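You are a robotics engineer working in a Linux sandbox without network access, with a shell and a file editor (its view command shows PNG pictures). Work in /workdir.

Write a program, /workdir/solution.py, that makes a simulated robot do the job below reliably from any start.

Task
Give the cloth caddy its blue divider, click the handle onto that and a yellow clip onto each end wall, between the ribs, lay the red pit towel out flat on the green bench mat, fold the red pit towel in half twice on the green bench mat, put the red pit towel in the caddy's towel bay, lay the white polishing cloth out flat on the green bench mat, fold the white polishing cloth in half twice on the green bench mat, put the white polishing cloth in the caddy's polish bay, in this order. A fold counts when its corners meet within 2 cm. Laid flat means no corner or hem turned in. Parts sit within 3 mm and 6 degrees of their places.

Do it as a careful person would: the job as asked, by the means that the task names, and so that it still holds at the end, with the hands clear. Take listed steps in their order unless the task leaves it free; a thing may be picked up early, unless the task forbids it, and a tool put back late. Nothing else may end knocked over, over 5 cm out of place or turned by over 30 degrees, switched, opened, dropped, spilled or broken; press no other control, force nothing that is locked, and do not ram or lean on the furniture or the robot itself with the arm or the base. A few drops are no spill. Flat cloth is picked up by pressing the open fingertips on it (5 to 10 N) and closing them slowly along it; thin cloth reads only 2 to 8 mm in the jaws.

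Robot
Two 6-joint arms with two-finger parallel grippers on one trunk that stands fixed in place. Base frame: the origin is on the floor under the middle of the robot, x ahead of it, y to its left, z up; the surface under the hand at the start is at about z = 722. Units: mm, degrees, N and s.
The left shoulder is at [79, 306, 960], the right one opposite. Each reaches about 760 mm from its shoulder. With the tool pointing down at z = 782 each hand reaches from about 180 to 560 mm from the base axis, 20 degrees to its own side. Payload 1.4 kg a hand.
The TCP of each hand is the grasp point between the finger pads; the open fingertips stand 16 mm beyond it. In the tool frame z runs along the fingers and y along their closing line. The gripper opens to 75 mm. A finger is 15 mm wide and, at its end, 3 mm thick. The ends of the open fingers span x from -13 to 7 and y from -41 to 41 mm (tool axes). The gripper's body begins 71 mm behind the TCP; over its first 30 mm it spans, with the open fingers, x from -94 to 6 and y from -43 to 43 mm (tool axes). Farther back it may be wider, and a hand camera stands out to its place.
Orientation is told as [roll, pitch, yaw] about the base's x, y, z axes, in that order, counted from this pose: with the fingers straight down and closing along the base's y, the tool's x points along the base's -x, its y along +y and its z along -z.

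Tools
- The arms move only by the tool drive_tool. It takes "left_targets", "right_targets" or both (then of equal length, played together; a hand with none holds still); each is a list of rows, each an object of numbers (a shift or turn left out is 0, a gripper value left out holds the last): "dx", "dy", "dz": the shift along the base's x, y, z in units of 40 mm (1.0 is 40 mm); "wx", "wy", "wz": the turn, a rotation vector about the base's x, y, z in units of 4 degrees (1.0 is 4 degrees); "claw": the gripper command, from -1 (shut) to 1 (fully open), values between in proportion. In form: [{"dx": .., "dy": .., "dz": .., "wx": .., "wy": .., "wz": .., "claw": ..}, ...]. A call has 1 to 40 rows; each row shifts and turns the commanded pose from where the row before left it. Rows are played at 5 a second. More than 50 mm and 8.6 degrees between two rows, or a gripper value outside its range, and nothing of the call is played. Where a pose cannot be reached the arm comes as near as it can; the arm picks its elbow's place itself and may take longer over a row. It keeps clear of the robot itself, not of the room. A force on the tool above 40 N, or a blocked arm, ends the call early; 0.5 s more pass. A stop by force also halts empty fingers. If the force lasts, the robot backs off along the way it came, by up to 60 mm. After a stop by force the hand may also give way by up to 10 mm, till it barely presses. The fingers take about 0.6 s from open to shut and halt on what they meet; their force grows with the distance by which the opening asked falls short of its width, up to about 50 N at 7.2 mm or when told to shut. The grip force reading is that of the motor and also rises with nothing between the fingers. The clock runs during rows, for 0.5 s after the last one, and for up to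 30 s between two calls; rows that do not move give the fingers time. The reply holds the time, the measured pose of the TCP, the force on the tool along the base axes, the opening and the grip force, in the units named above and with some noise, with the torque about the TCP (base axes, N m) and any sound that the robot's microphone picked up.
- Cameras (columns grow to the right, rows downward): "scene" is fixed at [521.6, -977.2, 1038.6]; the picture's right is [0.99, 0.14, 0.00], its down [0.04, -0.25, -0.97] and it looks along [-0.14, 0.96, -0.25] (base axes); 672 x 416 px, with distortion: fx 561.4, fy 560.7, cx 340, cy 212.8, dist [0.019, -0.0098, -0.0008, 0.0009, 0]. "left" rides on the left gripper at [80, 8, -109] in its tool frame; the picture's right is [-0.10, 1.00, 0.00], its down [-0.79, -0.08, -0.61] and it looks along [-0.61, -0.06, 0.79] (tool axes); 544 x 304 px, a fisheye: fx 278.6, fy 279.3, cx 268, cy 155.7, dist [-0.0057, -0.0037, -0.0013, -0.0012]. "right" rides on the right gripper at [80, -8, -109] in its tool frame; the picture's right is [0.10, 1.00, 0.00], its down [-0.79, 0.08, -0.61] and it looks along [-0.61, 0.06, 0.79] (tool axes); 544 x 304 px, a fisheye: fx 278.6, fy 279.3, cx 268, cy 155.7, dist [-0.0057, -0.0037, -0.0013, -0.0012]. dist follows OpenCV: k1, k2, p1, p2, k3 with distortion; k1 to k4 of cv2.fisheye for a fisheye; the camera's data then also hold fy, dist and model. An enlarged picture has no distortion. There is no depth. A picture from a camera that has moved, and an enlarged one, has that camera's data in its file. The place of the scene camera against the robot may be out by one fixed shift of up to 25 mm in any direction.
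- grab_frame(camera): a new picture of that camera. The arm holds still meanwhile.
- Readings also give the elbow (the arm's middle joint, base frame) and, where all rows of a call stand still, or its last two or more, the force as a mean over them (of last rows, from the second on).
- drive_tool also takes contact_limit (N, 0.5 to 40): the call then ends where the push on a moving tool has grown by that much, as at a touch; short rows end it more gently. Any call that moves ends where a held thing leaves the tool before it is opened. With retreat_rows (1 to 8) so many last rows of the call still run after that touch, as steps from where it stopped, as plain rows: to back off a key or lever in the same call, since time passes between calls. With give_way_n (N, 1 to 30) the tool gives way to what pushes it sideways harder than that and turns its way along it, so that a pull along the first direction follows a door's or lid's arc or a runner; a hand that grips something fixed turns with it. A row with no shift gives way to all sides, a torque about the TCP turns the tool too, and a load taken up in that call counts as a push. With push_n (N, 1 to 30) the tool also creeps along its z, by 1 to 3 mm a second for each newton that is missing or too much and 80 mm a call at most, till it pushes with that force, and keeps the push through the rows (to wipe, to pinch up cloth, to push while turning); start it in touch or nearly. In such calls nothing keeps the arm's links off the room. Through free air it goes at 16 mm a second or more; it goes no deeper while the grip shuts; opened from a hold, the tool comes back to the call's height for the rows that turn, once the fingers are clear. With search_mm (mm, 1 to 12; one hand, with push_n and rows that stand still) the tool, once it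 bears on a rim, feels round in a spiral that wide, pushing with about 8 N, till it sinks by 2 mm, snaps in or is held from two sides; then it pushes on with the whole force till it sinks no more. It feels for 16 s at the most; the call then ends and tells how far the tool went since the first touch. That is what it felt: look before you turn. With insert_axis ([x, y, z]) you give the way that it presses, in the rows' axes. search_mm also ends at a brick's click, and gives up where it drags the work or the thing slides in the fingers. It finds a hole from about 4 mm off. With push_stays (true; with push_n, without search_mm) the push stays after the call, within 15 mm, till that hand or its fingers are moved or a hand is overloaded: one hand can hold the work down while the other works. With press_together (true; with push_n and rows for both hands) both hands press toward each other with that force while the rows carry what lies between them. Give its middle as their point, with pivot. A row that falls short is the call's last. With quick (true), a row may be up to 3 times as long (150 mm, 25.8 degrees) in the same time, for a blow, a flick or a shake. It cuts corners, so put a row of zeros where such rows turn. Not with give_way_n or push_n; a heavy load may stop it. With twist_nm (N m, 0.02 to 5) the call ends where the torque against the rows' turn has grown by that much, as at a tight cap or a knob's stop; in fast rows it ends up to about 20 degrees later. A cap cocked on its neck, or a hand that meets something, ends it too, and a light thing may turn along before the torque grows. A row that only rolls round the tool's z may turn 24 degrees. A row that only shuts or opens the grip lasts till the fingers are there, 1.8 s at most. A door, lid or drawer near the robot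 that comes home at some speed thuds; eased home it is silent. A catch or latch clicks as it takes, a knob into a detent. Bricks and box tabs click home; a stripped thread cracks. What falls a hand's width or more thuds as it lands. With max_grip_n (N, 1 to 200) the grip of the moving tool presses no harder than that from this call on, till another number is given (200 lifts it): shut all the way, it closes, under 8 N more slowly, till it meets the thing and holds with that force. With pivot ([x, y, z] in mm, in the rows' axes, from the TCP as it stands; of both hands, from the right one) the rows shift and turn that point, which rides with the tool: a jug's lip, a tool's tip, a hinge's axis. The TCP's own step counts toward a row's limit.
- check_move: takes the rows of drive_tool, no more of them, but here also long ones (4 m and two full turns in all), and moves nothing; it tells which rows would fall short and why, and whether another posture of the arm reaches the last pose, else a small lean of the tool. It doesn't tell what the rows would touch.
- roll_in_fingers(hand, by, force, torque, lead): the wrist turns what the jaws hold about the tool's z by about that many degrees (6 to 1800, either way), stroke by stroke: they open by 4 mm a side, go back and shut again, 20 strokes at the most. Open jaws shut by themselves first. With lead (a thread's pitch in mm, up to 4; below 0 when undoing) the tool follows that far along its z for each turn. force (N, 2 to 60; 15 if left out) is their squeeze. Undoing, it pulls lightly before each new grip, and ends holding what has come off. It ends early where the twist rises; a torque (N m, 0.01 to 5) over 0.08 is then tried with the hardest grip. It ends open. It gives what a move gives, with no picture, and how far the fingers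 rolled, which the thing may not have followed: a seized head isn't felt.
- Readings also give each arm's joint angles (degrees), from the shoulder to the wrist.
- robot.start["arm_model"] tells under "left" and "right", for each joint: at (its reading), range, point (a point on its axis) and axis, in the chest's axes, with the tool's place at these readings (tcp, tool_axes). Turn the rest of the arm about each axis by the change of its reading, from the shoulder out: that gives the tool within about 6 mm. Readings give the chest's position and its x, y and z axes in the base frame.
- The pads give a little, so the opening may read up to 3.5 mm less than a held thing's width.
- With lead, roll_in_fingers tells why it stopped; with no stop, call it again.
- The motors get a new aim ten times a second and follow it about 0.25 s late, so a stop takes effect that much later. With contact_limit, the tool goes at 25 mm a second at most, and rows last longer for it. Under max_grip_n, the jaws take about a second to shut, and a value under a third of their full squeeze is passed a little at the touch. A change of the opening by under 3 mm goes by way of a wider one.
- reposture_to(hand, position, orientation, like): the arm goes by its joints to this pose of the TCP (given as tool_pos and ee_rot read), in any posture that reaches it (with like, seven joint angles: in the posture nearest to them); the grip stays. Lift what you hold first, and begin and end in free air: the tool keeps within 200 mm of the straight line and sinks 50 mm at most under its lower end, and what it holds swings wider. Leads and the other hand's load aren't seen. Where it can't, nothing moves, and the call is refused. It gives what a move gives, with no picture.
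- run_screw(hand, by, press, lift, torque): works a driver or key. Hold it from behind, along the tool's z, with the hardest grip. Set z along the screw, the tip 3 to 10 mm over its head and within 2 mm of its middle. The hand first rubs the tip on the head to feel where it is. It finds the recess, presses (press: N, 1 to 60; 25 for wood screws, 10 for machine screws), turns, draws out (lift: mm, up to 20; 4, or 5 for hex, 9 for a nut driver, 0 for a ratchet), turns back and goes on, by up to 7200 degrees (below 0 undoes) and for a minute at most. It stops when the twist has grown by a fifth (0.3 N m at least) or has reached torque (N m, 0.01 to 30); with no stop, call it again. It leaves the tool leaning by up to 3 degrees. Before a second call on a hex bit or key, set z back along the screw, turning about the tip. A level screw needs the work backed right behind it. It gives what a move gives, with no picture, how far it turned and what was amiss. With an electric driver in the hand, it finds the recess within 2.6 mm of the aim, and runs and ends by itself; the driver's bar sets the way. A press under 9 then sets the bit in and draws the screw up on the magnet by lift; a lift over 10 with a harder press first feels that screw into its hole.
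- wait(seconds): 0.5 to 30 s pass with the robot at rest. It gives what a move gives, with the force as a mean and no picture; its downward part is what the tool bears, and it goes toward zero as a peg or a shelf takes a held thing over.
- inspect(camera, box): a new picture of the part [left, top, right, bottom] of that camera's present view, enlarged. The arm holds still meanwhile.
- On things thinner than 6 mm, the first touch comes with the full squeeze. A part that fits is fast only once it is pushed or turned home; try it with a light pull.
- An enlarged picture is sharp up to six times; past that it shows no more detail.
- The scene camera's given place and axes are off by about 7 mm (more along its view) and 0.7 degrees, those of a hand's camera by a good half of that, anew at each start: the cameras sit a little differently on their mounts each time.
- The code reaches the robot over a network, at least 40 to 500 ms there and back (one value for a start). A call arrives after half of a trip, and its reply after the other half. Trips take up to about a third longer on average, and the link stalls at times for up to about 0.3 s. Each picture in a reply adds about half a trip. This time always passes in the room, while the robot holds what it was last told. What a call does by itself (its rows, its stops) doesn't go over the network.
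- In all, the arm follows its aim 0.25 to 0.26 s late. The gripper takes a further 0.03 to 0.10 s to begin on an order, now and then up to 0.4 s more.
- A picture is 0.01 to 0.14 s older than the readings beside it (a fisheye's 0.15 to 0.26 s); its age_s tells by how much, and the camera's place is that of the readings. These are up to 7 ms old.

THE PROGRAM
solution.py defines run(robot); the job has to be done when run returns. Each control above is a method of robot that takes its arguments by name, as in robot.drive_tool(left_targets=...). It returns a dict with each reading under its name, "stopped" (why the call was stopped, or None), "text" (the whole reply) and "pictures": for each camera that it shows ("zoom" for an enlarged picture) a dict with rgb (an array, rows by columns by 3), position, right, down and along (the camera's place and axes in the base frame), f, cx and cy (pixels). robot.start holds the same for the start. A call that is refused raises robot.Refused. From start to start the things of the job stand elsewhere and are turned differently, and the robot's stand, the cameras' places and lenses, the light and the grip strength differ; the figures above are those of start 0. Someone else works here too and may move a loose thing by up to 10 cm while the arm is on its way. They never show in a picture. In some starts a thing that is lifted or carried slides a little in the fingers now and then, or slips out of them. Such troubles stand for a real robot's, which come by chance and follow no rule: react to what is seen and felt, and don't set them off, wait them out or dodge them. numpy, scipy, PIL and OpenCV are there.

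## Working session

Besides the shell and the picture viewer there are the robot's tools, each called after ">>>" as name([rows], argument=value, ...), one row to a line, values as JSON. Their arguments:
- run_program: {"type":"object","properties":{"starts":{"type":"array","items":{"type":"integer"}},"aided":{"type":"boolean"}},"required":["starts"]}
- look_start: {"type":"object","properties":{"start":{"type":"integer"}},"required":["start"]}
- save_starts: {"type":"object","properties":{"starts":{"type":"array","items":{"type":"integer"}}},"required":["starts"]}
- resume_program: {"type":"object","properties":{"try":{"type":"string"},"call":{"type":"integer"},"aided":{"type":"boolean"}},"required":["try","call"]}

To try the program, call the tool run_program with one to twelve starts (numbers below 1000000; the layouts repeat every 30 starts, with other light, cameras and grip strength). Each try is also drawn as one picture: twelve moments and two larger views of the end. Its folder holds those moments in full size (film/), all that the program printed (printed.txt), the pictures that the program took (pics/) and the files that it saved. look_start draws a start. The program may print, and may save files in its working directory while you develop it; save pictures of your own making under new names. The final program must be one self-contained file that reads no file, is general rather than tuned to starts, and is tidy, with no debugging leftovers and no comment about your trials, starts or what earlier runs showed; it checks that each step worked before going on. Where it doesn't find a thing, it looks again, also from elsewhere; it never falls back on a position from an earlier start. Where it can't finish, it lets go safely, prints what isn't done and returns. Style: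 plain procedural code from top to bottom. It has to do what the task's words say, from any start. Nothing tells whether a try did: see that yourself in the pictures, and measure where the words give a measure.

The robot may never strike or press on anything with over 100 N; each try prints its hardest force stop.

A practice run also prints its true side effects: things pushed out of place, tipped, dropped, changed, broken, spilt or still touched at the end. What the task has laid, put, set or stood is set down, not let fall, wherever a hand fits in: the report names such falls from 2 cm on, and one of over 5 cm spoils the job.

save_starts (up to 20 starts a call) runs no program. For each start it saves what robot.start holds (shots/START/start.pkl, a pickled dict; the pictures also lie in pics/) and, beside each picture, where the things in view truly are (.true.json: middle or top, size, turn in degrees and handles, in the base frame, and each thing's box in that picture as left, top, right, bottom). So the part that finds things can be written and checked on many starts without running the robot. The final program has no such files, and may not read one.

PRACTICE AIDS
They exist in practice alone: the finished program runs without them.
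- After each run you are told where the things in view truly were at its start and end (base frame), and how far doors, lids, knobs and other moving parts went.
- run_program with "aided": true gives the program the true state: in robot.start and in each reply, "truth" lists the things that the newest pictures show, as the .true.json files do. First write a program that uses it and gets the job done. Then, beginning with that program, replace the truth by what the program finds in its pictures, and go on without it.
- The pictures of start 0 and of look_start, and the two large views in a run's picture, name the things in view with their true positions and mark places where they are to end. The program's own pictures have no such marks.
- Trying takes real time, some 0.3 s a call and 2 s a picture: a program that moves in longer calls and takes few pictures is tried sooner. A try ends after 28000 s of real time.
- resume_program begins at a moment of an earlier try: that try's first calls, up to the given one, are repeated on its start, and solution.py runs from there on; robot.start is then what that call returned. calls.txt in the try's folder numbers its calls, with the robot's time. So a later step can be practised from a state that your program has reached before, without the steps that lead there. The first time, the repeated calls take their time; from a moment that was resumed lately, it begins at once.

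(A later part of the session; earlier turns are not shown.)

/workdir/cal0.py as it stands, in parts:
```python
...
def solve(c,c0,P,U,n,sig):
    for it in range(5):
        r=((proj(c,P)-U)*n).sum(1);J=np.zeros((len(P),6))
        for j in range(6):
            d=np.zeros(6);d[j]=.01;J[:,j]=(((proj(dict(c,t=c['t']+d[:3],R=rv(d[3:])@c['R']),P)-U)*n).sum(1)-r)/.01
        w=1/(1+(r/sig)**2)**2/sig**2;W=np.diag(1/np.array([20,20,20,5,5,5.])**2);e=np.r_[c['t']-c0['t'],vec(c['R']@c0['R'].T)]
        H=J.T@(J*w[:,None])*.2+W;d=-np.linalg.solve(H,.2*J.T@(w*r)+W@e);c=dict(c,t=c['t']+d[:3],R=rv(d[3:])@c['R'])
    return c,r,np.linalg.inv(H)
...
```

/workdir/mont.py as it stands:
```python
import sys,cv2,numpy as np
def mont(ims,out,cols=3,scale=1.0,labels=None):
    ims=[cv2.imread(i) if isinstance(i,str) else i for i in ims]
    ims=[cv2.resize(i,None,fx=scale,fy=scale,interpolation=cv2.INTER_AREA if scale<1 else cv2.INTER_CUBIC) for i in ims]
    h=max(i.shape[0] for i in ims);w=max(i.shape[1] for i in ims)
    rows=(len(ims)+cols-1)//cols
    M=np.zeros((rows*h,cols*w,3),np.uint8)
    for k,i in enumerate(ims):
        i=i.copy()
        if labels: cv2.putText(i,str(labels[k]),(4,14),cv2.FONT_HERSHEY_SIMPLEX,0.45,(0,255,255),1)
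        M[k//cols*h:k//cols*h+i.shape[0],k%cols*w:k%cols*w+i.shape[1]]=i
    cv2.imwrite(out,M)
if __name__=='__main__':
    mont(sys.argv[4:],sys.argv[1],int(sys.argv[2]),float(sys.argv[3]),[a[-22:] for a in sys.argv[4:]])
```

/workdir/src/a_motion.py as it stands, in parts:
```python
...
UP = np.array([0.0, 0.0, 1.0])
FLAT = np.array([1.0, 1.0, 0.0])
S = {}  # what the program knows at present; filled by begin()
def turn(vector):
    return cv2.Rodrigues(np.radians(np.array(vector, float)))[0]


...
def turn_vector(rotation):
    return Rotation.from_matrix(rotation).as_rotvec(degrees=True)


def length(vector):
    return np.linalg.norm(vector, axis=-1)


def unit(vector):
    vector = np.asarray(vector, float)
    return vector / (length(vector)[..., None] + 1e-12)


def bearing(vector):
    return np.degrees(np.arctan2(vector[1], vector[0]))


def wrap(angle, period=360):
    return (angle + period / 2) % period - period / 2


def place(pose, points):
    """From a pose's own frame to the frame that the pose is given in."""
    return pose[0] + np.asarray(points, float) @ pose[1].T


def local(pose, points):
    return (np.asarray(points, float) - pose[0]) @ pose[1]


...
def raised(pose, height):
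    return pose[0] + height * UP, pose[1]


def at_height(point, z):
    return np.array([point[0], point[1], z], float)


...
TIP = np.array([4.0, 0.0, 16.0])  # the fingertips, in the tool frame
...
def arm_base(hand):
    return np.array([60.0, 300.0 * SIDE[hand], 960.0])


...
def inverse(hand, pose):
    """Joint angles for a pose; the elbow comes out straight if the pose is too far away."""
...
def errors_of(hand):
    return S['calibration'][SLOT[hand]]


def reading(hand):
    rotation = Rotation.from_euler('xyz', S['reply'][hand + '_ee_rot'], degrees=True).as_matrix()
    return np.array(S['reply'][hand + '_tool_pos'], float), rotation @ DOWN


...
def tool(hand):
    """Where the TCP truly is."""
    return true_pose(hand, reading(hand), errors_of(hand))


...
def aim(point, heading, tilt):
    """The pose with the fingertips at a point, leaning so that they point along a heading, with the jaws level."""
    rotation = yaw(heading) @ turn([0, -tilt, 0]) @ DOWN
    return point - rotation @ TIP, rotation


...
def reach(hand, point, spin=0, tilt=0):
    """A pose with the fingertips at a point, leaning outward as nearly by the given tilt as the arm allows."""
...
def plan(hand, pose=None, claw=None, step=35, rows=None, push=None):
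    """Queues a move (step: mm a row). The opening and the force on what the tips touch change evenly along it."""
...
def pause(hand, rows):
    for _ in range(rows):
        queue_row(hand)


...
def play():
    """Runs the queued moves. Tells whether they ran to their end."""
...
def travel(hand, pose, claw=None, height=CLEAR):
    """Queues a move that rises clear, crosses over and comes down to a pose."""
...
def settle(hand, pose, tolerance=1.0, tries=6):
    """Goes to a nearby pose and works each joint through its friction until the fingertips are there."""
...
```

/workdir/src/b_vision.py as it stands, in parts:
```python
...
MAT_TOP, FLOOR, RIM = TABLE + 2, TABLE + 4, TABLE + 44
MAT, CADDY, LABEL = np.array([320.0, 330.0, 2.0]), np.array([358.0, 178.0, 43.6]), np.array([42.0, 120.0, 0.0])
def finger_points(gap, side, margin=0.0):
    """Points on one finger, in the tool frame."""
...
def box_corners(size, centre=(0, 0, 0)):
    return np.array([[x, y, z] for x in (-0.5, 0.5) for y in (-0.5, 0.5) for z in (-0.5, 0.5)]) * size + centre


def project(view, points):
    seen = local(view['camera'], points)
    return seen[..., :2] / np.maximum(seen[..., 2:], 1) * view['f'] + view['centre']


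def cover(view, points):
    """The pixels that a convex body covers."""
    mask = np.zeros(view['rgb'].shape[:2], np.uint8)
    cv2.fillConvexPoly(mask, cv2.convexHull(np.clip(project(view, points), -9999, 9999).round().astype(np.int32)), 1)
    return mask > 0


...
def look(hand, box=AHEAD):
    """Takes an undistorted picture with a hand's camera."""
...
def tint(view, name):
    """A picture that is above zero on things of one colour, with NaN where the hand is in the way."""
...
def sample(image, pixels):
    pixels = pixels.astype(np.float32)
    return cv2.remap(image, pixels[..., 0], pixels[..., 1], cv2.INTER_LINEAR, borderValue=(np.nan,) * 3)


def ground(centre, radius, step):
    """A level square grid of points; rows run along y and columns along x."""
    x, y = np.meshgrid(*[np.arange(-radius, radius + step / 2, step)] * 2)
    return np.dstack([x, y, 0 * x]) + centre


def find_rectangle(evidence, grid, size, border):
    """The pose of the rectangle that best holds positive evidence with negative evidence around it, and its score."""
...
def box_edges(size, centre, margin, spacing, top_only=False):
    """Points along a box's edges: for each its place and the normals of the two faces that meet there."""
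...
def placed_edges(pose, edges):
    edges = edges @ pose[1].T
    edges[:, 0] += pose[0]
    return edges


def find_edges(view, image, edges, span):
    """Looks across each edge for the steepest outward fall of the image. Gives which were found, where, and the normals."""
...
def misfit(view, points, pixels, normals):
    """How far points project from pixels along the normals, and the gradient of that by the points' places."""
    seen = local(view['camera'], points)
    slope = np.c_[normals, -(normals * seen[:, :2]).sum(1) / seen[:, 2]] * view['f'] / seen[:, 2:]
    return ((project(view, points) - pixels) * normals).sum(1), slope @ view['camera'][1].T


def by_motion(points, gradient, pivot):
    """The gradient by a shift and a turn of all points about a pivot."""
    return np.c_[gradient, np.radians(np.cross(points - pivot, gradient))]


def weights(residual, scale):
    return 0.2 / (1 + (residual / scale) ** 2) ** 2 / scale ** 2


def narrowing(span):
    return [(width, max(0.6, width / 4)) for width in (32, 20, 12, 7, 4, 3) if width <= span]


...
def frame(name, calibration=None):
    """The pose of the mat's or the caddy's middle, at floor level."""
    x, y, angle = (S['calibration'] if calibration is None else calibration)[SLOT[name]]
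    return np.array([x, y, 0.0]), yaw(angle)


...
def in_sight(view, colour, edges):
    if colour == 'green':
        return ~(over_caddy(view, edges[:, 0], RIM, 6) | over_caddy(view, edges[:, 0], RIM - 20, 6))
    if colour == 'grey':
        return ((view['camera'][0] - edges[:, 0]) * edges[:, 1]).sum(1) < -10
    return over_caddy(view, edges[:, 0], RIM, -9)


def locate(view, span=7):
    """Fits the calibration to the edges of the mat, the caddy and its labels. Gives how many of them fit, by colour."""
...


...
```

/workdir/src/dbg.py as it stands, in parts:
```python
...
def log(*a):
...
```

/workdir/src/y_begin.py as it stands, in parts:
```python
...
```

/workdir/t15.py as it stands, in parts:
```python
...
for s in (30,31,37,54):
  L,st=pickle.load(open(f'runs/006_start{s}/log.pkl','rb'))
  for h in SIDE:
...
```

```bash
            found &= in_sight(view, colour, placed)
            matches.append((name, colour, edges[found, 0], pixels[found], normals[found]))
        for _ in range(3):
            normal, pull = certainty.copy(), certainty @ (state - prior)
            for name, colour, points, pixels, normals in matches:
                points = place(frame(name, state), points)
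                residual, gradient = misfit(view, points, pixels, normals)
                jacobian = -by_motion(points, gradient, view['camera'][0]) @ moves
                jacobian[:, SLOT[name]] = by_motion(points, gradient, frame(name, state)[0])[:, [0, 1, 5]]
                weighted = jacobian.T * weights(residual, scale)
                normal, pull = normal + weighted @ jacobian, pull + weighted @ residual
                fitting[colour] = int((np.abs(residual) < 1).sum())
            state -= np.linalg.solve(normal, pull)
            camera = camera_pose(view, state[slot])
            view['camera'] = camera[0] + state[-6:-3], turn(state[-3:]) @ camera[1]
    S['calibration'], S['covariance'] = state[:count], np.linalg.inv(normal)[:count, :count]
    view['tool'] = compose(view['camera'], invert(camera_mount(view['hand'], state[slot])))
    return fitting


def measure_fingertips(view):
    """Fixes the camera's place on the hand from where the open fingertips show against the mat."""
    hand, slot = view['hand'], SLOT[view['hand']]
    greenness = cv2.GaussianBlur(view['rgb'][..., 1] - view['rgb'][..., 0], (0, 0), 0.8)
    for side in (-1, 1):
        tip = np.array([6.6, side * (opening(hand) / 2 + 0.8), 15.7])
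        shown = [project(dict(view, camera=camera_mount(hand, errors_of(hand) + step)), tip) for step in np.eye(22, 21, -1) * 0.01]
        left, top = np.maximum(shown[0].astype(int) - 40, 0)
        window = greenness[top:top + 80, left:left + 80]
        _, labels, stats, _ = cv2.connectedComponentsWithStats(np.uint8(window < np.percentile(window, [3, 70]).mean()))
        if len(stats) < 2:
            continue
        rows, columns = np.nonzero(labels == 1 + stats[1:, cv2.CC_STAT_AREA].argmax())
        if rows.min() < 2:
            continue
        seen = np.array([left + columns[rows < rows.min() + 4].mean(), top + rows.min() - 0.5])
        jacobian = np.zeros((2, len(S['calibration'])))
        jacobian[:, slot] = (np.array(shown[1:]) - shown[0]).T / 0.01
        gain = S['covariance'] @ jacobian.T @ np.linalg.inv(jacobian @ S['covariance'] @ jacobian.T + np.eye(2) * 0.5)
        S['calibration'] = S['calibration'] + gain @ (seen - shown[0])
        S['covariance'] = S['covariance'] - gain @ jacobian @ S['covariance']


def find_landmark(name, views):
    """Finds the mat or the caddy in views from high above the bench."""
    size, colour = (MAT, 'green') if name == 'mat' else (CADDY, 'grey')
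    grid = ground(np.array([480, 0, TABLE + size[2]]), 520, 5)
    evidence = sum(np.nan_to_num(np.sign(sample(tint(view, colour), project(view, grid)))) for view in views)
    pose, score = find_rectangle(np.sign(evidence), grid, size, 20)
    if score > 0.5:
        set_frame(name, (pose[0], yaw(wrap(bearing(pose[1][:, 0]), 90 if name == 'mat' else 180))))
    return score > 0.5


def park(hand):
    travel(hand, reach(hand, np.array([270.0, 330.0 * SIDE[hand], 930.0])))


def survey():
    """Finds the mat and the caddy, and calibrates both arms and cameras on them."""
    views = []
    for x, y, tilt in ((370, 170, 12), (330, 260, 3), (430, 120, 27)):
        plan_together({hand: reach(hand, np.array([x, y * SIDE[hand], 1030.0]), 0, tilt) for hand in SIDE}, claw=75)
        views += [look(hand, WIDE) for hand in ('right', 'left')]
        if find_landmark('mat', views) and find_landmark('caddy', views):
            break
    else:
        raise RuntimeError('the mat and the caddy were not both found')
    for view in views:
        view['camera'] = camera_pose(view, errors_of(view['hand']))
        locate(view, 20)
    for hand, other in (('left', 'right'), ('right', 'left')):
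        park(other)
        middle = at_height(frame('mat')[0], MAT_TOP)
        away = unit((middle - arm_base(hand)) * FLAT)
        back, tilt = (190, 21) if length(middle - arm_base(hand)) > 560 else (85, 0)
        travel(hand, reach(hand, middle - back * away + 150 * UP, 0, tilt))
        measure_fingertips(look(hand, FINGERS))
        locate(look(hand), 12)
        between = at_height(frame('mat')[0] + frame('caddy')[0], 2 * TABLE) / 2
        for spin in (60, -60):
            travel(hand, reach(hand, between + [-60, 70 * SIDE[hand], 150], spin))
            locate(look(hand), 12)
    return views


E
cat > src/y_begin.py <<'E'
def begin(robot):
    S.clear()
    S.update(robot=robot, reply=robot.start, command={}, goal={}, lead={}, push={}, fixed=[],
             queue={hand: [] for hand in SIDE}, calibration=np.r_[ARM_GUESS, ARM_GUESS, np.zeros(6)],
             covariance=np.diag(np.r_[ARM_SPREAD, ARM_SPREAD, np.ones(6)] ** 2))
    S['claw'] = {hand: opening(hand) for hand in SIDE}
    S['mount'] = {hand: compose(invert(reading(hand)), picture_pose(robot.start['pictures'][hand])) for hand in SIDE}
    for hand in SIDE:
        forget_command(hand)


E
cat > src/dbg.py <<'E'
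import pickle, time, os, threading, traceback, sys
cv2.setNumThreads(1)
np.set_printoptions(suppress=True,linewidth=200,precision=1,floatmode='fixed')
LOG=[];VIEWS=[];TRUTH={};T0=time.time()
START=int(os.getcwd().split('start')[-1].split('_')[0])
def log(*a):
    with open('log.txt','a') as f: print(len(LOG),*[round(x,2) if isinstance(x,float) else x for x in a],file=f)
class Spy:
    def __init__(s,robot): s.r=robot;s.start=robot.start;s.Refused=robot.Refused;s.note(robot.start)
    def note(s,r):
        for n in {t['name'] for t in r.get('truth',[])}: TRUTH[n]=[t for t in r['truth'] if t['name']==n]
    def __getattr__(s,name):
        def f(**k):
            t=time.time();r=getattr(s.r,name)(**k);s.note(r)
            d={a:b for a,b in r.items() if a!='pictures'}
            who='>'.join(x.name for x in traceback.extract_stack()[:-1] if x.name in globals() and x.name not in('run','main','play','look'))
            LOG.append((name,k,d,dict(S['command']),who,time.time()-t,{h:goal(h) for h in SIDE},S['calibration'].copy()))
            if 'left_tool_pos' in r:
                x=[l for l in r['text'].split('\n') if l and not l.startswith(('left_','right_','chest','time','left joints','right joints','stops so'))]
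                if x and not all('mean' in l for l in x): log('TEXT',who,x)
            return r
        return f
_look=look
def look(hand,box=AHEAD):
    v=_look(hand,box);v['call']=len(LOG);v['who']=LOG[-1][4];v['gap']=opening(hand);v['tools']={h:tool(h) for h in SIDE}
    flush();VIEWS.append(v);return v
def flush():
    for i,v in enumerate(VIEWS):
        if 'rgb' in v and i<len(VIEWS)-2: VIEWS[i]={a:b for a,b in v.items() if a not in('rgb','hidden')}
    if VIEWS: VIEWS[-1].setdefault('cal',S['calibration'].copy())
def dump():
    flush();pickle.dump((LOG,[{a:b for a,b in v.items() if a not in('rgb','hidden')} for v in VIEWS],{k:v for k,v in S.items() if k not in('robot','reply')}),open('log.pkl','wb'))
def run(robot):
    def dog(): log('WATCHDOG'); dump(); os._exit(3)
    t=threading.Timer(LIMIT,dog); t.daemon=True; t.start()
    try: main(Spy(robot))
    except Exception: log('EXC',traceback.format_exc()[-700:])
    finally: log('END sim',S['reply']['time_s'],'real',time.time()-T0,'cpu',time.process_time()); dump(); t.cancel()
E
cat > mock.py <<'E'
"""Dry run of solution.py against a kinematic stand-in with a crude renderer (no physics)."""
import sys,os,pickle,json,time,copy,traceback,numpy as np,cv2
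from scipy.spatial.transform import Rotation as Rot
M={};exec(open('/workdir/src/a_motion.py').read()+open('/workdir/src/b_vision.py').read(),M);globals().update({k:v for k,v in M.items() if k[0]!='_'})
class Robot:
    class Refused(Exception): pass
    def __init__(s,n):
        s.start=pickle.load(open(f'/workdir/shots/{n%30}/start.pkl','rb'));th={};s.rng=np.random.default_rng(n)
        for c in ['scene','left','right']:
            for t in json.load(open(f'/workdir/shots/{n%30}/pics/000_{c}.true.json'))['things']: th[(t['name'],str(t.get('centre')))]=t
        s.start['truth']=list(th.values());s.st={k:copy.deepcopy(v) for k,v in s.start.items() if k!='pictures'};s.st['text']='';s.n=0;s.low=1e9
        s.cmd={h:(np.array(s.st[h+'_tool_pos']),Rot.from_euler('xyz',s.st[h+'_ee_rot'],degrees=True).as_matrix()@DOWN) for h in SIDE}
        s.q={h:inverse(h,s.cmd[h]) for h in SIDE};s.err={h:ARM_GUESS+ARM_SPREAD*s.rng.normal(size=21)*.8 for h in SIDE}
        s.mount={h:compose(invert(s.cmd[h]),picture_pose(s.start['pictures'][h])) for h in SIDE}
        T={t['name']:t for t in s.st['truth']};s.T=T;s.cad=np.array(T['cloth caddy']['centre'])*FLAT;s.mat=s.cad+[-25,-268,0]
        s.parts=[dict(name=t['name'],pose=(np.array(t['centre']),yaw(t['yaw'])),size=np.array(t['size']),held=None) for t in s.st['truth'] if t['name'] in('blue divider','carrying handle','yellow label clip')]
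        s.cloth={k:np.array(T[k]['corners'])*FLAT+726*UP for k in('red pit towel','white polishing cloth') if k in T};s.hold={};s.done={k:0 for k in s.cloth}
    def true(s,h): return compose(base_error(h,s.err[h]),forward(h,s.q[h]+joint_error(s.err[h],s.q[h])-PLAY*np.tanh((inverse(h,s.cmd[h])-s.q[h])/.3)))
    def reply(s): s.n+=1;assert s.n<3000;return dict(copy.deepcopy(s.st),pictures={})
    def wait(s,seconds): s.st['time_s']+=seconds;return s.reply()
    def relay(s,k):
        s.done[k]+=1;d=s.done[k];a=130 if k[0]=='r' else 125
        P=[[[-130,60],[-70,60],[-50,130],[110,-60],[60,-110]],[[-a,a],[a-50,a],[a,a-50],[a,-a],[-a,-a]],[[-a,a],[a,a],[a,-a],[-a,-a]],[[-a,a],[0,a],[0,-a],[-a,-a]],[[-a,0],[0,0],[0,-a],[-a,-a]]]
        if d<=5: p=np.array(P[d-1])+s.mat[:2]
        else: p=np.array(P[2])/2+s.cad[:2]+[89 if k[0]=='r' else -89,0]
        s.cloth[k]=np.c_[p,[727]*len(p)];s.T[k]['own_corners']=s.cloth[k][[0,2,3,4] if d<3 else [0,1,2,3]].tolist();s.T[k]['lies_open']=[.5,.9,1,.5,.25,.25][min(d,6)-1]
    def drive_tool(s,**k):
        ns={len(k[h+'_targets']) for h in SIDE if h+'_targets' in k};assert len(ns)==1 and 1<=min(ns)<=40,ns
        json.dumps(k,allow_nan=False);q=3 if k.get('quick') else 1
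        for i in range(min(ns)):
          for h in SIDE:
            if h+'_targets' not in k: continue
            r=k[h+'_targets'][i]
            d=40*np.array([r.get(a,0) for a in('dx','dy','dz')],float);w=4*np.array([r.get(a,0) for a in('wx','wy','wz')],float)
            assert np.linalg.norm(d)<=50*q and np.linalg.norm(w)<=8.6*q and abs(r.get('claw',0))<=1,(d,w)
            s.cmd[h]=(s.cmd[h][0]+d,turn(w)@s.cmd[h][1]);c=inverse(h,s.cmd[h]);b=(DEAD_BAND-PLAY)*s.rng.uniform(.9,1.2,6)
            if (c<JOINT_LOW-[5,5,12,5,5,5]).any() or (c>JOINT_HIGH+3.9).any(): print('LIMIT',s.n,h,c.round(),[x.name for x in traceback.extract_stack()][3:-3])
            s.q[h]=np.clip(s.q[h],c-b,c+b);p,R=forward(h,s.q[h]);t=s.true(h);tip=place(t,TIP);s.low=min(s.low,tip[2])
            s.st[h+'_tool_pos']=list(p.round(1));s.st[h+'_ee_rot']=list(Rot.from_matrix(R@DOWN).as_euler('xyz',degrees=True).round(1))
            if 'claw' in r:
                g=37.5*(r['claw']+1)
                for P in s.parts:
                    wd=abs(t[1][:,1]@P['pose'][1]).round()@np.minimum(P['size'],72)
                    if P['held'] and P['held'][0]==h:
                        if g>wd: P['held']=None
                        else: g=wd-1;P['pose']=compose(t,P['held'][1])
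                    elif g<wd<=s.st[h+'_opening'] and (abs(local(P['pose'],tip))<P['size']/2+6).all(): P['held']=(h,compose(invert(t),P['pose']));g=wd-1
                if g<3 and h not in s.hold and s.st[h+'_opening']>=3 and tip[2]<735:
                    for n_,C in s.cloth.items():
                        if cv2.pointPolygonTest(np.float32(C[:,:2]),tuple(map(float,tip[:2])),True)>-25: s.hold[h]=n_
                if h in s.hold:
                    if g>8:
                        n_=s.hold.pop(h)
                        if not s.hold: s.relay(n_)
                    else: g=3
                s.st[h+'_opening']=g
        s.st['time_s']+=.2*min(ns)+.8
        return s.reply()
    def grab_frame(s,camera): s.n+=1;return dict(stopped=None,text='',truth=s.st['truth'],pictures={camera:s.start['pictures'][camera]})
    def inspect(s,camera,box):
        h=camera;s.n+=1;s.st['time_s']+=.4
        if h=='scene': return dict(stopped=None,text='',truth=s.st['truth'],pictures={'zoom':s.start['pictures'][h]})
        a=(np.array([[x,y] for x in np.linspace(box[0],box[2],3) for y in np.linspace(box[1],box[3],3)])-[268,155.7])/278.6;r=length(a)[:,None]+1e-9;a=a/r*np.tan(r)
        f=544/np.ptp(a,axis=0).max();c=272-f*(a.max(0)+a.min(0))/2;e=s.err[h];t=s.true(h)
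        v=dict(camera=compose(t,(s.mount[h][0]+e[6:9],turn(e[9:12])@s.mount[h][1])),f=f*3,centre=(c-.4)*3+1);im=np.full((1632,1632,3),190,np.uint8)
        def draw(P,col,hull=True):
            P=np.array(P,float)
            if hull: P=(P[:,None,None]+(P[None,:,None]-P[:,None,None])*np.linspace(0,1,30)[:,None]).reshape(-1,3);P=P[local(v['camera'],P)[:,2]>15]
            if len(P)>2: u=project(v,P).round().astype(np.int32);cv2.fillPoly(im,[cv2.convexHull(u) if hull else u],col)
        draw(box_corners([700,1800,0],s.mat+[155,200,722]),(205,170,115));draw(box_corners([320,330,0],s.mat+724*UP),(85,145,112))
        draw(box_corners(CADDY,s.cad+743.8*UP),(165,168,172))
        for x in(-69,109): draw(box_corners(LABEL,s.cad+[x,0,726.6]),(70,70,72))
        draw(box_corners([40,130,4],s.cad+[165,-193,724]),(130,130,132))
        for n_,C in s.cloth.items(): draw(C,(205,75,68) if n_[0]=='r' else (215,215,210),False)
        for P in sorted(s.parts,key=lambda P:-length(P['pose'][0]-v['camera'][0])):
            if P['name'][0]=='b': [draw(place(P['pose'],b),(30,165,210)) for b in(box_corners([171,4,40],[0,0,-11]),box_corners([72,4,22],[0,0,20]))]
            else: draw(place(P['pose'],box_corners(P['size'])),(45,44,43) if P['name'][0]=='c' else (235,205,45))
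        for sd in(-1,1): draw(place(t,finger_points(s.st[h+'_opening'],sd)[::1][[0,2,15,17,-1,-3,-16,-18]]*[1,1,1]-np.array([[0,0,0],[0,sd*1.4,0]]+[[0,0,0]]*2+[[0,sd*12,0],[0,0,0],[0,sd*12,0],[0,0,0]])),(65,65,63))
        im=cv2.GaussianBlur(cv2.resize(im,(544,544),interpolation=cv2.INTER_AREA),(0,0),.7);cv2.imwrite('pics/%03d_zoom.png'%s.n,im[...,::-1])
        p,R=compose(forward(h,s.q[h]),s.mount[h])
        return dict(stopped=None,text='',truth=s.st['truth'],pictures={'zoom':dict(rgb=im,position=p,right=R[:,0],down=R[:,1],along=R[:,2],f=f,cx=c[0],cy=c[1])})
for n in map(int,sys.argv[1:]):
    d=f'/tmp/mock_start{n}';os.system(f'rm -rf {d}; mkdir -p {d}/pics');os.chdir(d);G={'__name__':'solution'};t=time.time()
    exec(compile(open('/workdir/solution.py').read(),'/workdir/solution.py','exec'),G);r=Robot(n)
    try: G['run'](r)
    except Exception: traceback.print_exc()
    print(n,'calls',r.n,'sim s',round(r.st['time_s']),'lowest',round(r.low),'cpu',round(time.time()-t,1));os.system('grep -A14 EXC log.txt 2>/dev/null')
E
cat > build.sh <<'E'
#!/bin/bash
# ./build.sh e3  -> experiment ; ./build.sh -> final
cd /workdir/src
if [ -n "$1" ]; then cat [a-d]_*.py y_*.py dbg.py $1.py > ../solution.py; else cat [a-d]_*.py y_*.py z_*.py > ../solution.py; fi
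E
chmod +x build.sh
cat > t16.py <<'E'
exec(open('/workdir/cal0.py').read())
OBS,G,keys=pickle.load(open('obs2.pkl','rb'));ims=[]
for o in OBS:
    c=dict(o['c']);c['c']=c['c']-.35;d=o['cad']*[1,1,0]+[163,-193,757]
    u=proj(c,d+[[0,90,30],[0,-90,30]]);r=np.linalg.norm(d-c['t'])
    if (u>0).all() and (u[:,0]<544).all() and (u[:,1]<335).all() and d[0]-c['t'][0]>130:
        Y,Z=np.meshgrid(np.arange(-95,95,.2),np.arange(40,-40,-.2));g=proj(c,np.dstack([0*Y,Y,Z])+d).astype(np.float32)
        im=cv2.remap(cv2.imread('runs/006_start%d/p%03d_%s.png'%(o['s'],c['i']+1,c['h'])),g[...,0],g[...,1],cv2.INTER_CUBIC)
        b=im[...,0].astype(float)-im[...,2];row=b[70:110].mean(0);m=row>(row[400:550].mean()+row[200:250].mean())/2
        print(o['s'],round(r),m.sum()*.2,np.nonzero(m)[0].mean()*.2-95);ims.append((r,im))
mont([i for r,i in sorted(ims,key=lambda x:x[0])[:4]],'v/a.png',2,1)
E
python3 t16.py
```

```text
30 545 71.2 1.5
30 477 70.60000000000001 1.4000000000000057
30 370 70.60000000000001 1.2000000000000028
30 535 71.60000000000001 1.9000000000000057
31 440 71.0 -1.5999999999999943
31 468 73.8 3.0
31 527 69.8 0.6000000000000085
37 368 70.2 1.4000000000000057
37 410 69.4 0.0
37 430 70.60000000000001 -1.0
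37 383 71.8 -1.3999999999999915
37 454 69.60000000000001 0.5
37 383 73.4 2.6000000000000085
37 390 71.2 1.5
54 448 72.8 1.9000000000000057
54 476 70.8 1.3000000000000114
```

View /workdir/v/a.png

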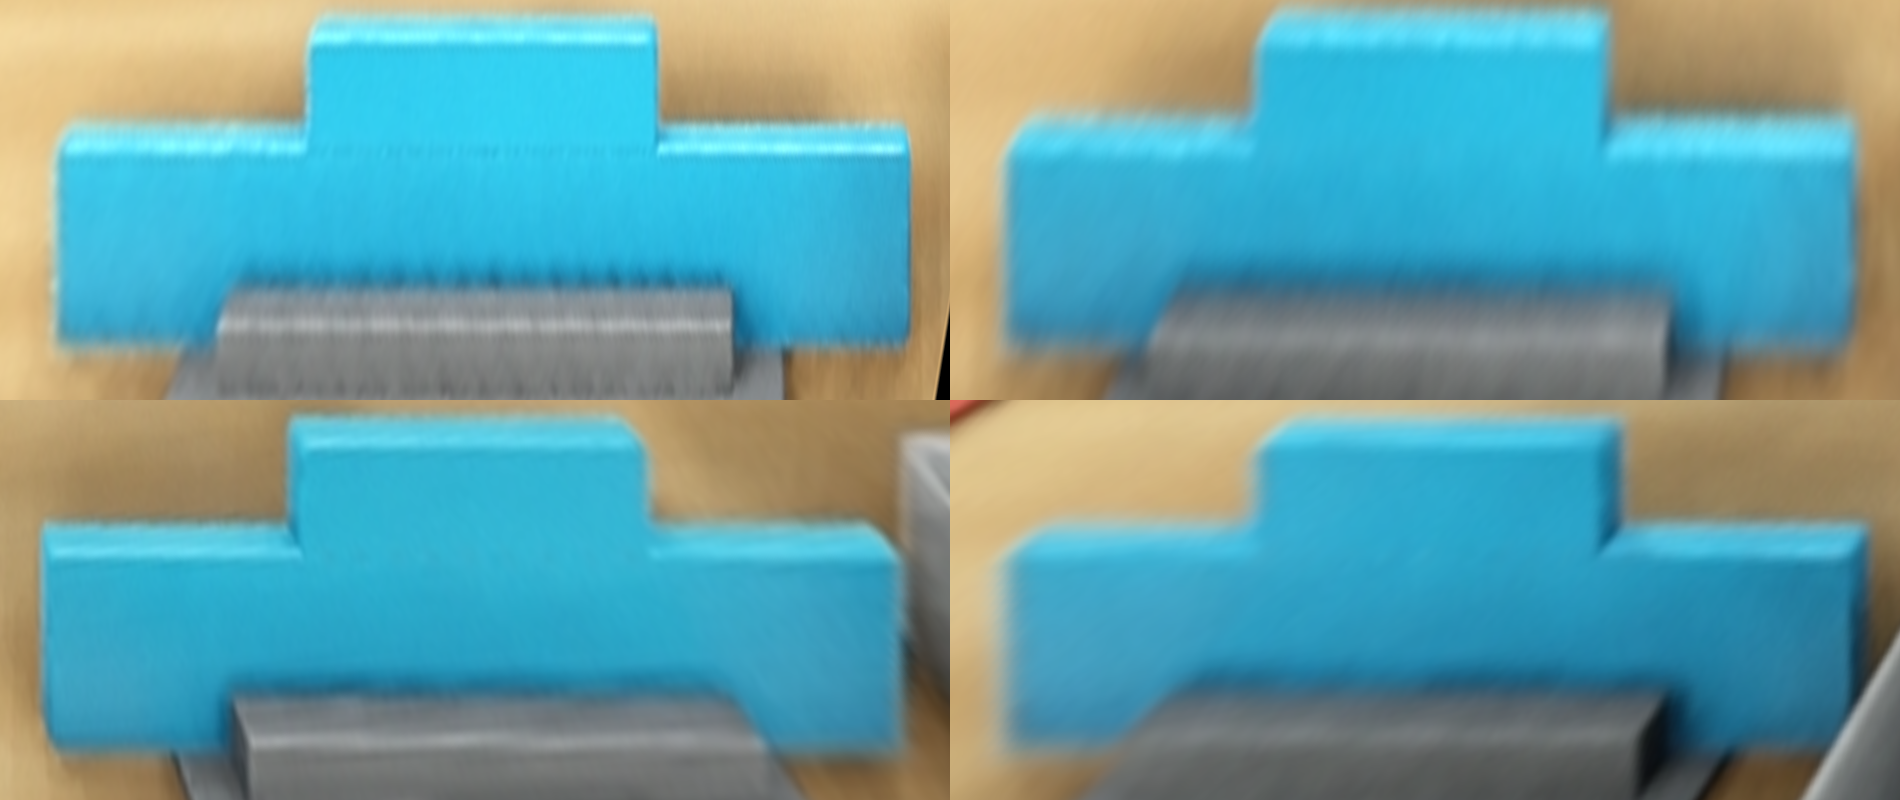

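```bash
cd /workdir && cat > src/c_parts.py <<'E'
# ---------------------------------------------------------------- finding the parts

SIZE = {'divider': np.array([171.0, 4.0, 62.0]), 'handle': np.array([82.0, 20.0, 20.0]), 'clip': np.array([36.0, 11.0, 18.0])}
COLOUR = {'divider': 'blue', 'handle': 'dark', 'clip': 'yellow'}
PLATE, TAB = np.array([171.0, 4.0, 40.0]), np.array([70.0, 4.0, 22.0])
BAY = {'polish': -89.0, 'towel': 89.0}


def part_edges(name):
    if name != 'divider':
        return box_edges(SIZE[name], np.zeros(3), 2.5, 2)
    plate, tab = box_edges(PLATE, -11 * UP, 2, 3), box_edges(TAB, 20 * UP, 2, 2)
    free = np.abs(plate[:, 0, 0]) > np.where(plate[:, 0, 2] > 0, 40, 66)
    return np.vstack([plate[free], tab[tab[:, 0, 2] > 12]])


def fit_part(views, name, pose, spread, span, axes=np.eye(3), pivot=None):
    """Fits a part's pose to its outline. Spread: how far it may shift along and turn about the given axes.

    Gives the pose and the share of the outline in view that fits."""
    edges, images = part_edges(name), [tint(view, COLOUR[name]) for view in views]
    basis = np.kron(np.eye(2), axes) * spread
    pivot = pose[0] if pivot is None else pivot
    state, fitted, share = np.zeros(6), pose, 0.0
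    for width, scale in narrowing(span):
        matches, outline_count = [], 0
        for view, image in zip(views, images):
            placed = placed_edges(fitted, edges)
            facing = ((view['camera'][0] - placed[:, :1]) * placed[:, 1:]).sum(2) > 0
            outline = (facing[:, 0] != facing[:, 1]) & np.isfinite(sample(image, project(view, placed[:, :1]))[:, 0])
            found, pixels, normals = find_edges(view, image, placed, width)
            matches.append((view, edges[found & outline, 0], pixels[found & outline], normals[found & outline]))
            outline_count += outline.sum()
        for _ in range(3):
            normal, pull, fitting = np.eye(6), state.copy(), 0
            for view, points, pixels, normals in matches:
                residual, gradient = misfit(view, place(fitted, points), pixels, normals)
                jacobian = by_motion(place(fitted, points), gradient, pivot) @ basis
                weighted = jacobian.T * weights(residual, 2 * scale) * 4
                normal, pull = normal + weighted @ jacobian, pull + weighted @ residual
                fitting += (np.abs(residual) < 2).sum()
            state -= np.linalg.solve(normal, pull)
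            motion = basis @ state
            fitted = pivot + motion[:3] + turn(motion[3:]) @ (pose[0] - pivot), turn(motion[3:]) @ pose[1]
            share = fitting / max(outline_count, 20)
    return fitted, share


STANDING = np.array([8, 8, 0.05, 0.05, 0.05, 8])


def spot_part(view, name, centre, radius, taken=()):
    """Looks for an upright part around a point on the surface that it stands on. Gives its pose, or None."""
    size = SIZE[name]
    grid = ground(centre + size[2] / 2 * UP, radius, 1.5 if radius < 120 else 3)
    pixels = project(view, grid)
    if name == 'handle':
        light = sample(np.where(view['hidden'], np.nan, view['rgb'].mean(2)), pixels)
        around = cv2.morphologyEx(np.nan_to_num(light), cv2.MORPH_CLOSE, np.ones((35, 35)))
        evidence = np.clip((0.6 - light / (np.minimum(around, np.nanpercentile(light, 75)) + 1)) * 6, -1, 1)
        floor = local(frame('caddy'), grid + (grid - view['camera'][0]) * (grid[0, 0, 2] - FLOOR) / (view['camera'][0][2] - grid[0, 0, 2]))
        on_label = (np.abs(np.abs(floor[..., 0] - 20) - 89) < LABEL[0] / 2 + 1) & (np.abs(floor[..., 1]) < LABEL[1] / 2 + 1)
        evidence[on_label] = np.minimum(evidence[on_label], 0.3)
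        evidence[sample(tint(view, 'grey'), pixels) < -0.1] = -1
    else:
        evidence = np.sign(sample(tint(view, COLOUR[name]), pixels))
    for other in taken:
        evidence[sample(np.float32(cover(view, place(other, box_corners(size + 1)))), pixels) > 0.5] = -0.3
    pose, score = find_rectangle(evidence, grid, size + [0, 16 * (name == 'divider'), 0], 8)
    if score < 0.3:
        return None
    pose, share = fit_part([view], name, pose, STANDING, 20 if name == 'divider' else 7)
    S['fit'] = score, share
    return pose if share > 0.3 else None


def view_bay(hand, bay, height=150):
    middle = place(frame('caddy'), [BAY[bay], 0, FLOOR])
    travel(hand, reach(hand, middle + 25 * unit((middle - arm_base(hand)) * FLAT) + height * UP), 75)
    view = look(hand)
    locate(view)
    return view, middle


E
cat > src/e3.py <<'E'
LIMIT=420
def tru(n): return [(np.array(t['centre']),t['yaw']) for t in TRUTH[n]]
def main(robot):
    begin(robot);views=survey()
    cad=tru('cloth caddy')[0][0]*FLAT
    log('cal',S['calibration'][42:],cad,np.sqrt(np.diag(S['covariance']))[42:],'cam',errors_of('left')[6:9],errors_of('right')[6:9])
    def rep(n,N,p):
        if p is None: return log(n,'NONE')
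        q=local(frame('caddy'),p[0])+cad;t=min(tru(N),key=lambda t:length(t[0]-q))
        log(n,q-t[0],wrap(bearing(p[1][:,0])-S['calibration'][47]-t[1],180),np.array(S['fit'])*100)
    park('right');v,m=view_bay('left','polish',120)
    rep('handle','carrying handle',spot_part(v,'handle',m,90));a=spot_part(v,'clip',m,90);rep('clip','yellow label clip',a)
    if a: rep('clip','yellow label clip',spot_part(v,'clip',m,90,[a]))
    rng=np.random.default_rng(START)
    for h,c,hd,tl in(('left',[-89,0,790],-60,0),('left',[177,0,790],0,53),('right',[0,0,800],0,45)):
        park('left' if h=='right' else 'right')
        for i in range(2):
            P=aim(place(frame('caddy'),c)+rng.normal(size=3)*2,hd,tl)
            if i==0: travel(h,raised(P,15))
            n=len(LOG);r=settle(h,P,.6,8);log('settle',h,r,len(LOG)-n,place(tool(h),TIP)-place(P,TIP))
            v=look(h);f=locate(v);log('  seen',f,place(v['tool'],TIP)-place(P,TIP),turn_vector(v['tool'][1]@P[1].T))
    h='right';m=at_height(frame('mat')[0],MAT_TOP)
    travel(h,aim(m+[130,75,130],0,33));v=look(h);locate(v)
    rep('divider','blue divider',spot_part(v,'divider',at_height(m+[150,50,0],FLOOR),220))
    tl=[0,45][START%2];P=aim(m+[tl*2,0,0],[70,10][START%2],tl)
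    travel(h,raised(P,25),0);settle(h,raised(P,2));S['lead'][h]*=0
    for d in(6,14,22,30):
        plan(h,raised(P,-d),step=3);pause(h,2);play()
        log('press',d,S['reply'][h+'_wrist_force'],place(tool(h),TIP)-place(P,TIP),inverse(h,S['command'][h])-inverse(h,reading(h)))
    plan(h,raised(P,60));play()
E
./build.sh e3 && timeout 300 python3 mock.py 0 29 25 && cat /tmp/mock_start29/log.txt
```

```text
0 calls 66 sim s 100 lowest 694 cpu 1.8
29 calls 74 sim s 108 lowest 678 cpu 1.8
25 calls 68 sim s 101 lowest 693 cpu 1.9
17 cal [ 506.4 -242.3   -4.9  500.8   32.0   -4.0] [510.0  43.0   0.0] [3.8 4.1 0.5 3.3 4.2 0.6] cam [-0.5 -0.5  0.8] [4.1 6.1 0.5]
19 handle [6.6 0.4 0.0] 0.0 [ 93.2 100.0]
19 clip [5.8 0.1 0.0] 0.06 [ 78.8 100.0]
19 clip [6.2 0.4 0.0] -0.43 [ 74.8 100.0]
28 settle left True 9 [ 0.5 -0.1  0.2]
29   seen {'green': 0, 'grey': 46, 'dark': 76} [0.2 0.5 0.3] [ 0.0 -0.0 -0.1]
38 settle left False 9 [ 0.2  0.4 -0.7]
39   seen {'green': 0, 'grey': 45, 'dark': 76} [-0.1  0.5 -0.5] [ 0.0  0.1 -0.0]
44 settle left True 5 [ 0.3 -0.5  0.1]
45   seen {'green': 0, 'grey': 11, 'dark': 0} [ 0.0 -0.4 -0.3] [-0.2  0.0  0.1]
50 settle left True 5 [-0.1  0.5  0.1]
51   seen {'green': 0, 'grey': 11, 'dark': 0} [-0.1  0.4  0.1] [-0.2  0.0  0.2]
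53 settle right True 2 [-0.3  0.3  0.1]
54   seen {'green': 0, 'grey': 0, 'dark': 0} [-0.3  0.4  0.1] [-0.1 -0.0  0.1]
63 settle right False 9 [-0.1 -0.5 -0.3]
64   seen {'green': 0, 'grey': 0, 'dark': 0} [-0.1 -0.6 -0.3] [-0.0  0.0 -0.1]
66 divider NONE
70 press 6 [-0.2, -0.3, 0.4] [-0.7  3.4 -6.4] [-0.2  1.0 -0.8 -0.7  0.2  0.2]
71 press 14 [-0.2, -0.3, 0.4] [  0.5   3.4 -13.4] [-0.2  1.0 -0.8 -0.6  0.1  0.2]
72 press 22 [-0.2, -0.3, 0.4] [  0.2   3.5 -21.6] [-0.2  1.0 -0.8 -0.8  0.2  0.2]
73 press 30 [-0.2, -0.3, 0.4] [ -0.5   3.4 -30.6] [-0.2  0.9 -0.9 -0.7  0.2  0.2]
74 END sim 108.4 real 1.72 cpu 4.05
```

```bash
cd /workdir && cat > lib.py <<'E'
import glob,pickle,os,sys,json
from mont import mont
exec(''.join(open(f).read() for f in sorted(glob.glob('/workdir/src/[a-d]_*.py'))))
np.set_printoptions(suppress=True,linewidth=200,precision=1,floatmode='fixed')
def load(D):
    L,V,st=pickle.load(open(D+'/log.pkl','rb'));S.clear();S.update(st);fs=sorted(glob.glob(D+'/pics/*_zoom.png'))
    ins=[i+1 for i,e in enumerate(L) if e[0]=='inspect']
    for v in V: v['file']=fs[ins.index(v['call'])]
    return L,V
def full(v):
    v=dict(v,rgb=cv2.imread(v['file'])[...,::-1].astype(np.float32));S['calibration']=v['cal'].copy()
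    v['hidden']=cover(v,place(v['tool'],box_corners([100,130,40],[-42,0,-82])))
    for s in(-1,1): v['hidden']|=cover(v,place(v['tool'],finger_points(v['gap'],s,1.2)))
    return v
def dots(im,v,P,col,r=1):
    for u in project(v,np.reshape(P,(-1,3))):
        if abs(u).max()<2000: cv2.circle(im,tuple((u*8).round().astype(int).tolist()),int(r*8),col,-1,cv2.LINE_AA,3)
def overlay(v):
    v=full(v);im=cv2.imread(v['file'])
    for n,c,e in LANDMARKS: e=placed_edges(frame(n),e);dots(im,v,e[in_sight(v,c,e),0],(0,0,255),.7)
    cv2.drawContours(im,cv2.findContours(np.uint8(v['hidden']),0,1)[0],-1,(255,0,255))
    for n,p in v.get('parts',[]): dots(im,v,placed_edges(p,part_edges(n))[:,0],(255,0,0) if n!='divider' else (0,255,255),.7)
    return im
E
cat > show.py <<'E'
exec(open('/workdir/lib.py').read())
L,V=load(sys.argv[1]);V=eval('V['+sys.argv[2]+']') if ':' in sys.argv[2] else [v for v in V if v['call'] in eval('['+sys.argv[2]+']')]
n=min(len(V),int(sys.argv[3]) if len(sys.argv)>3 else 4)
mont([overlay(v) for v in V],'/workdir/v/a.png',n,min(1,3.3/n),['%d %s'%(v['call'],v['who'][-30:]) for v in V])
E
python3 show.py /tmp/mock_start29 :12
```

```text
(no output)
```

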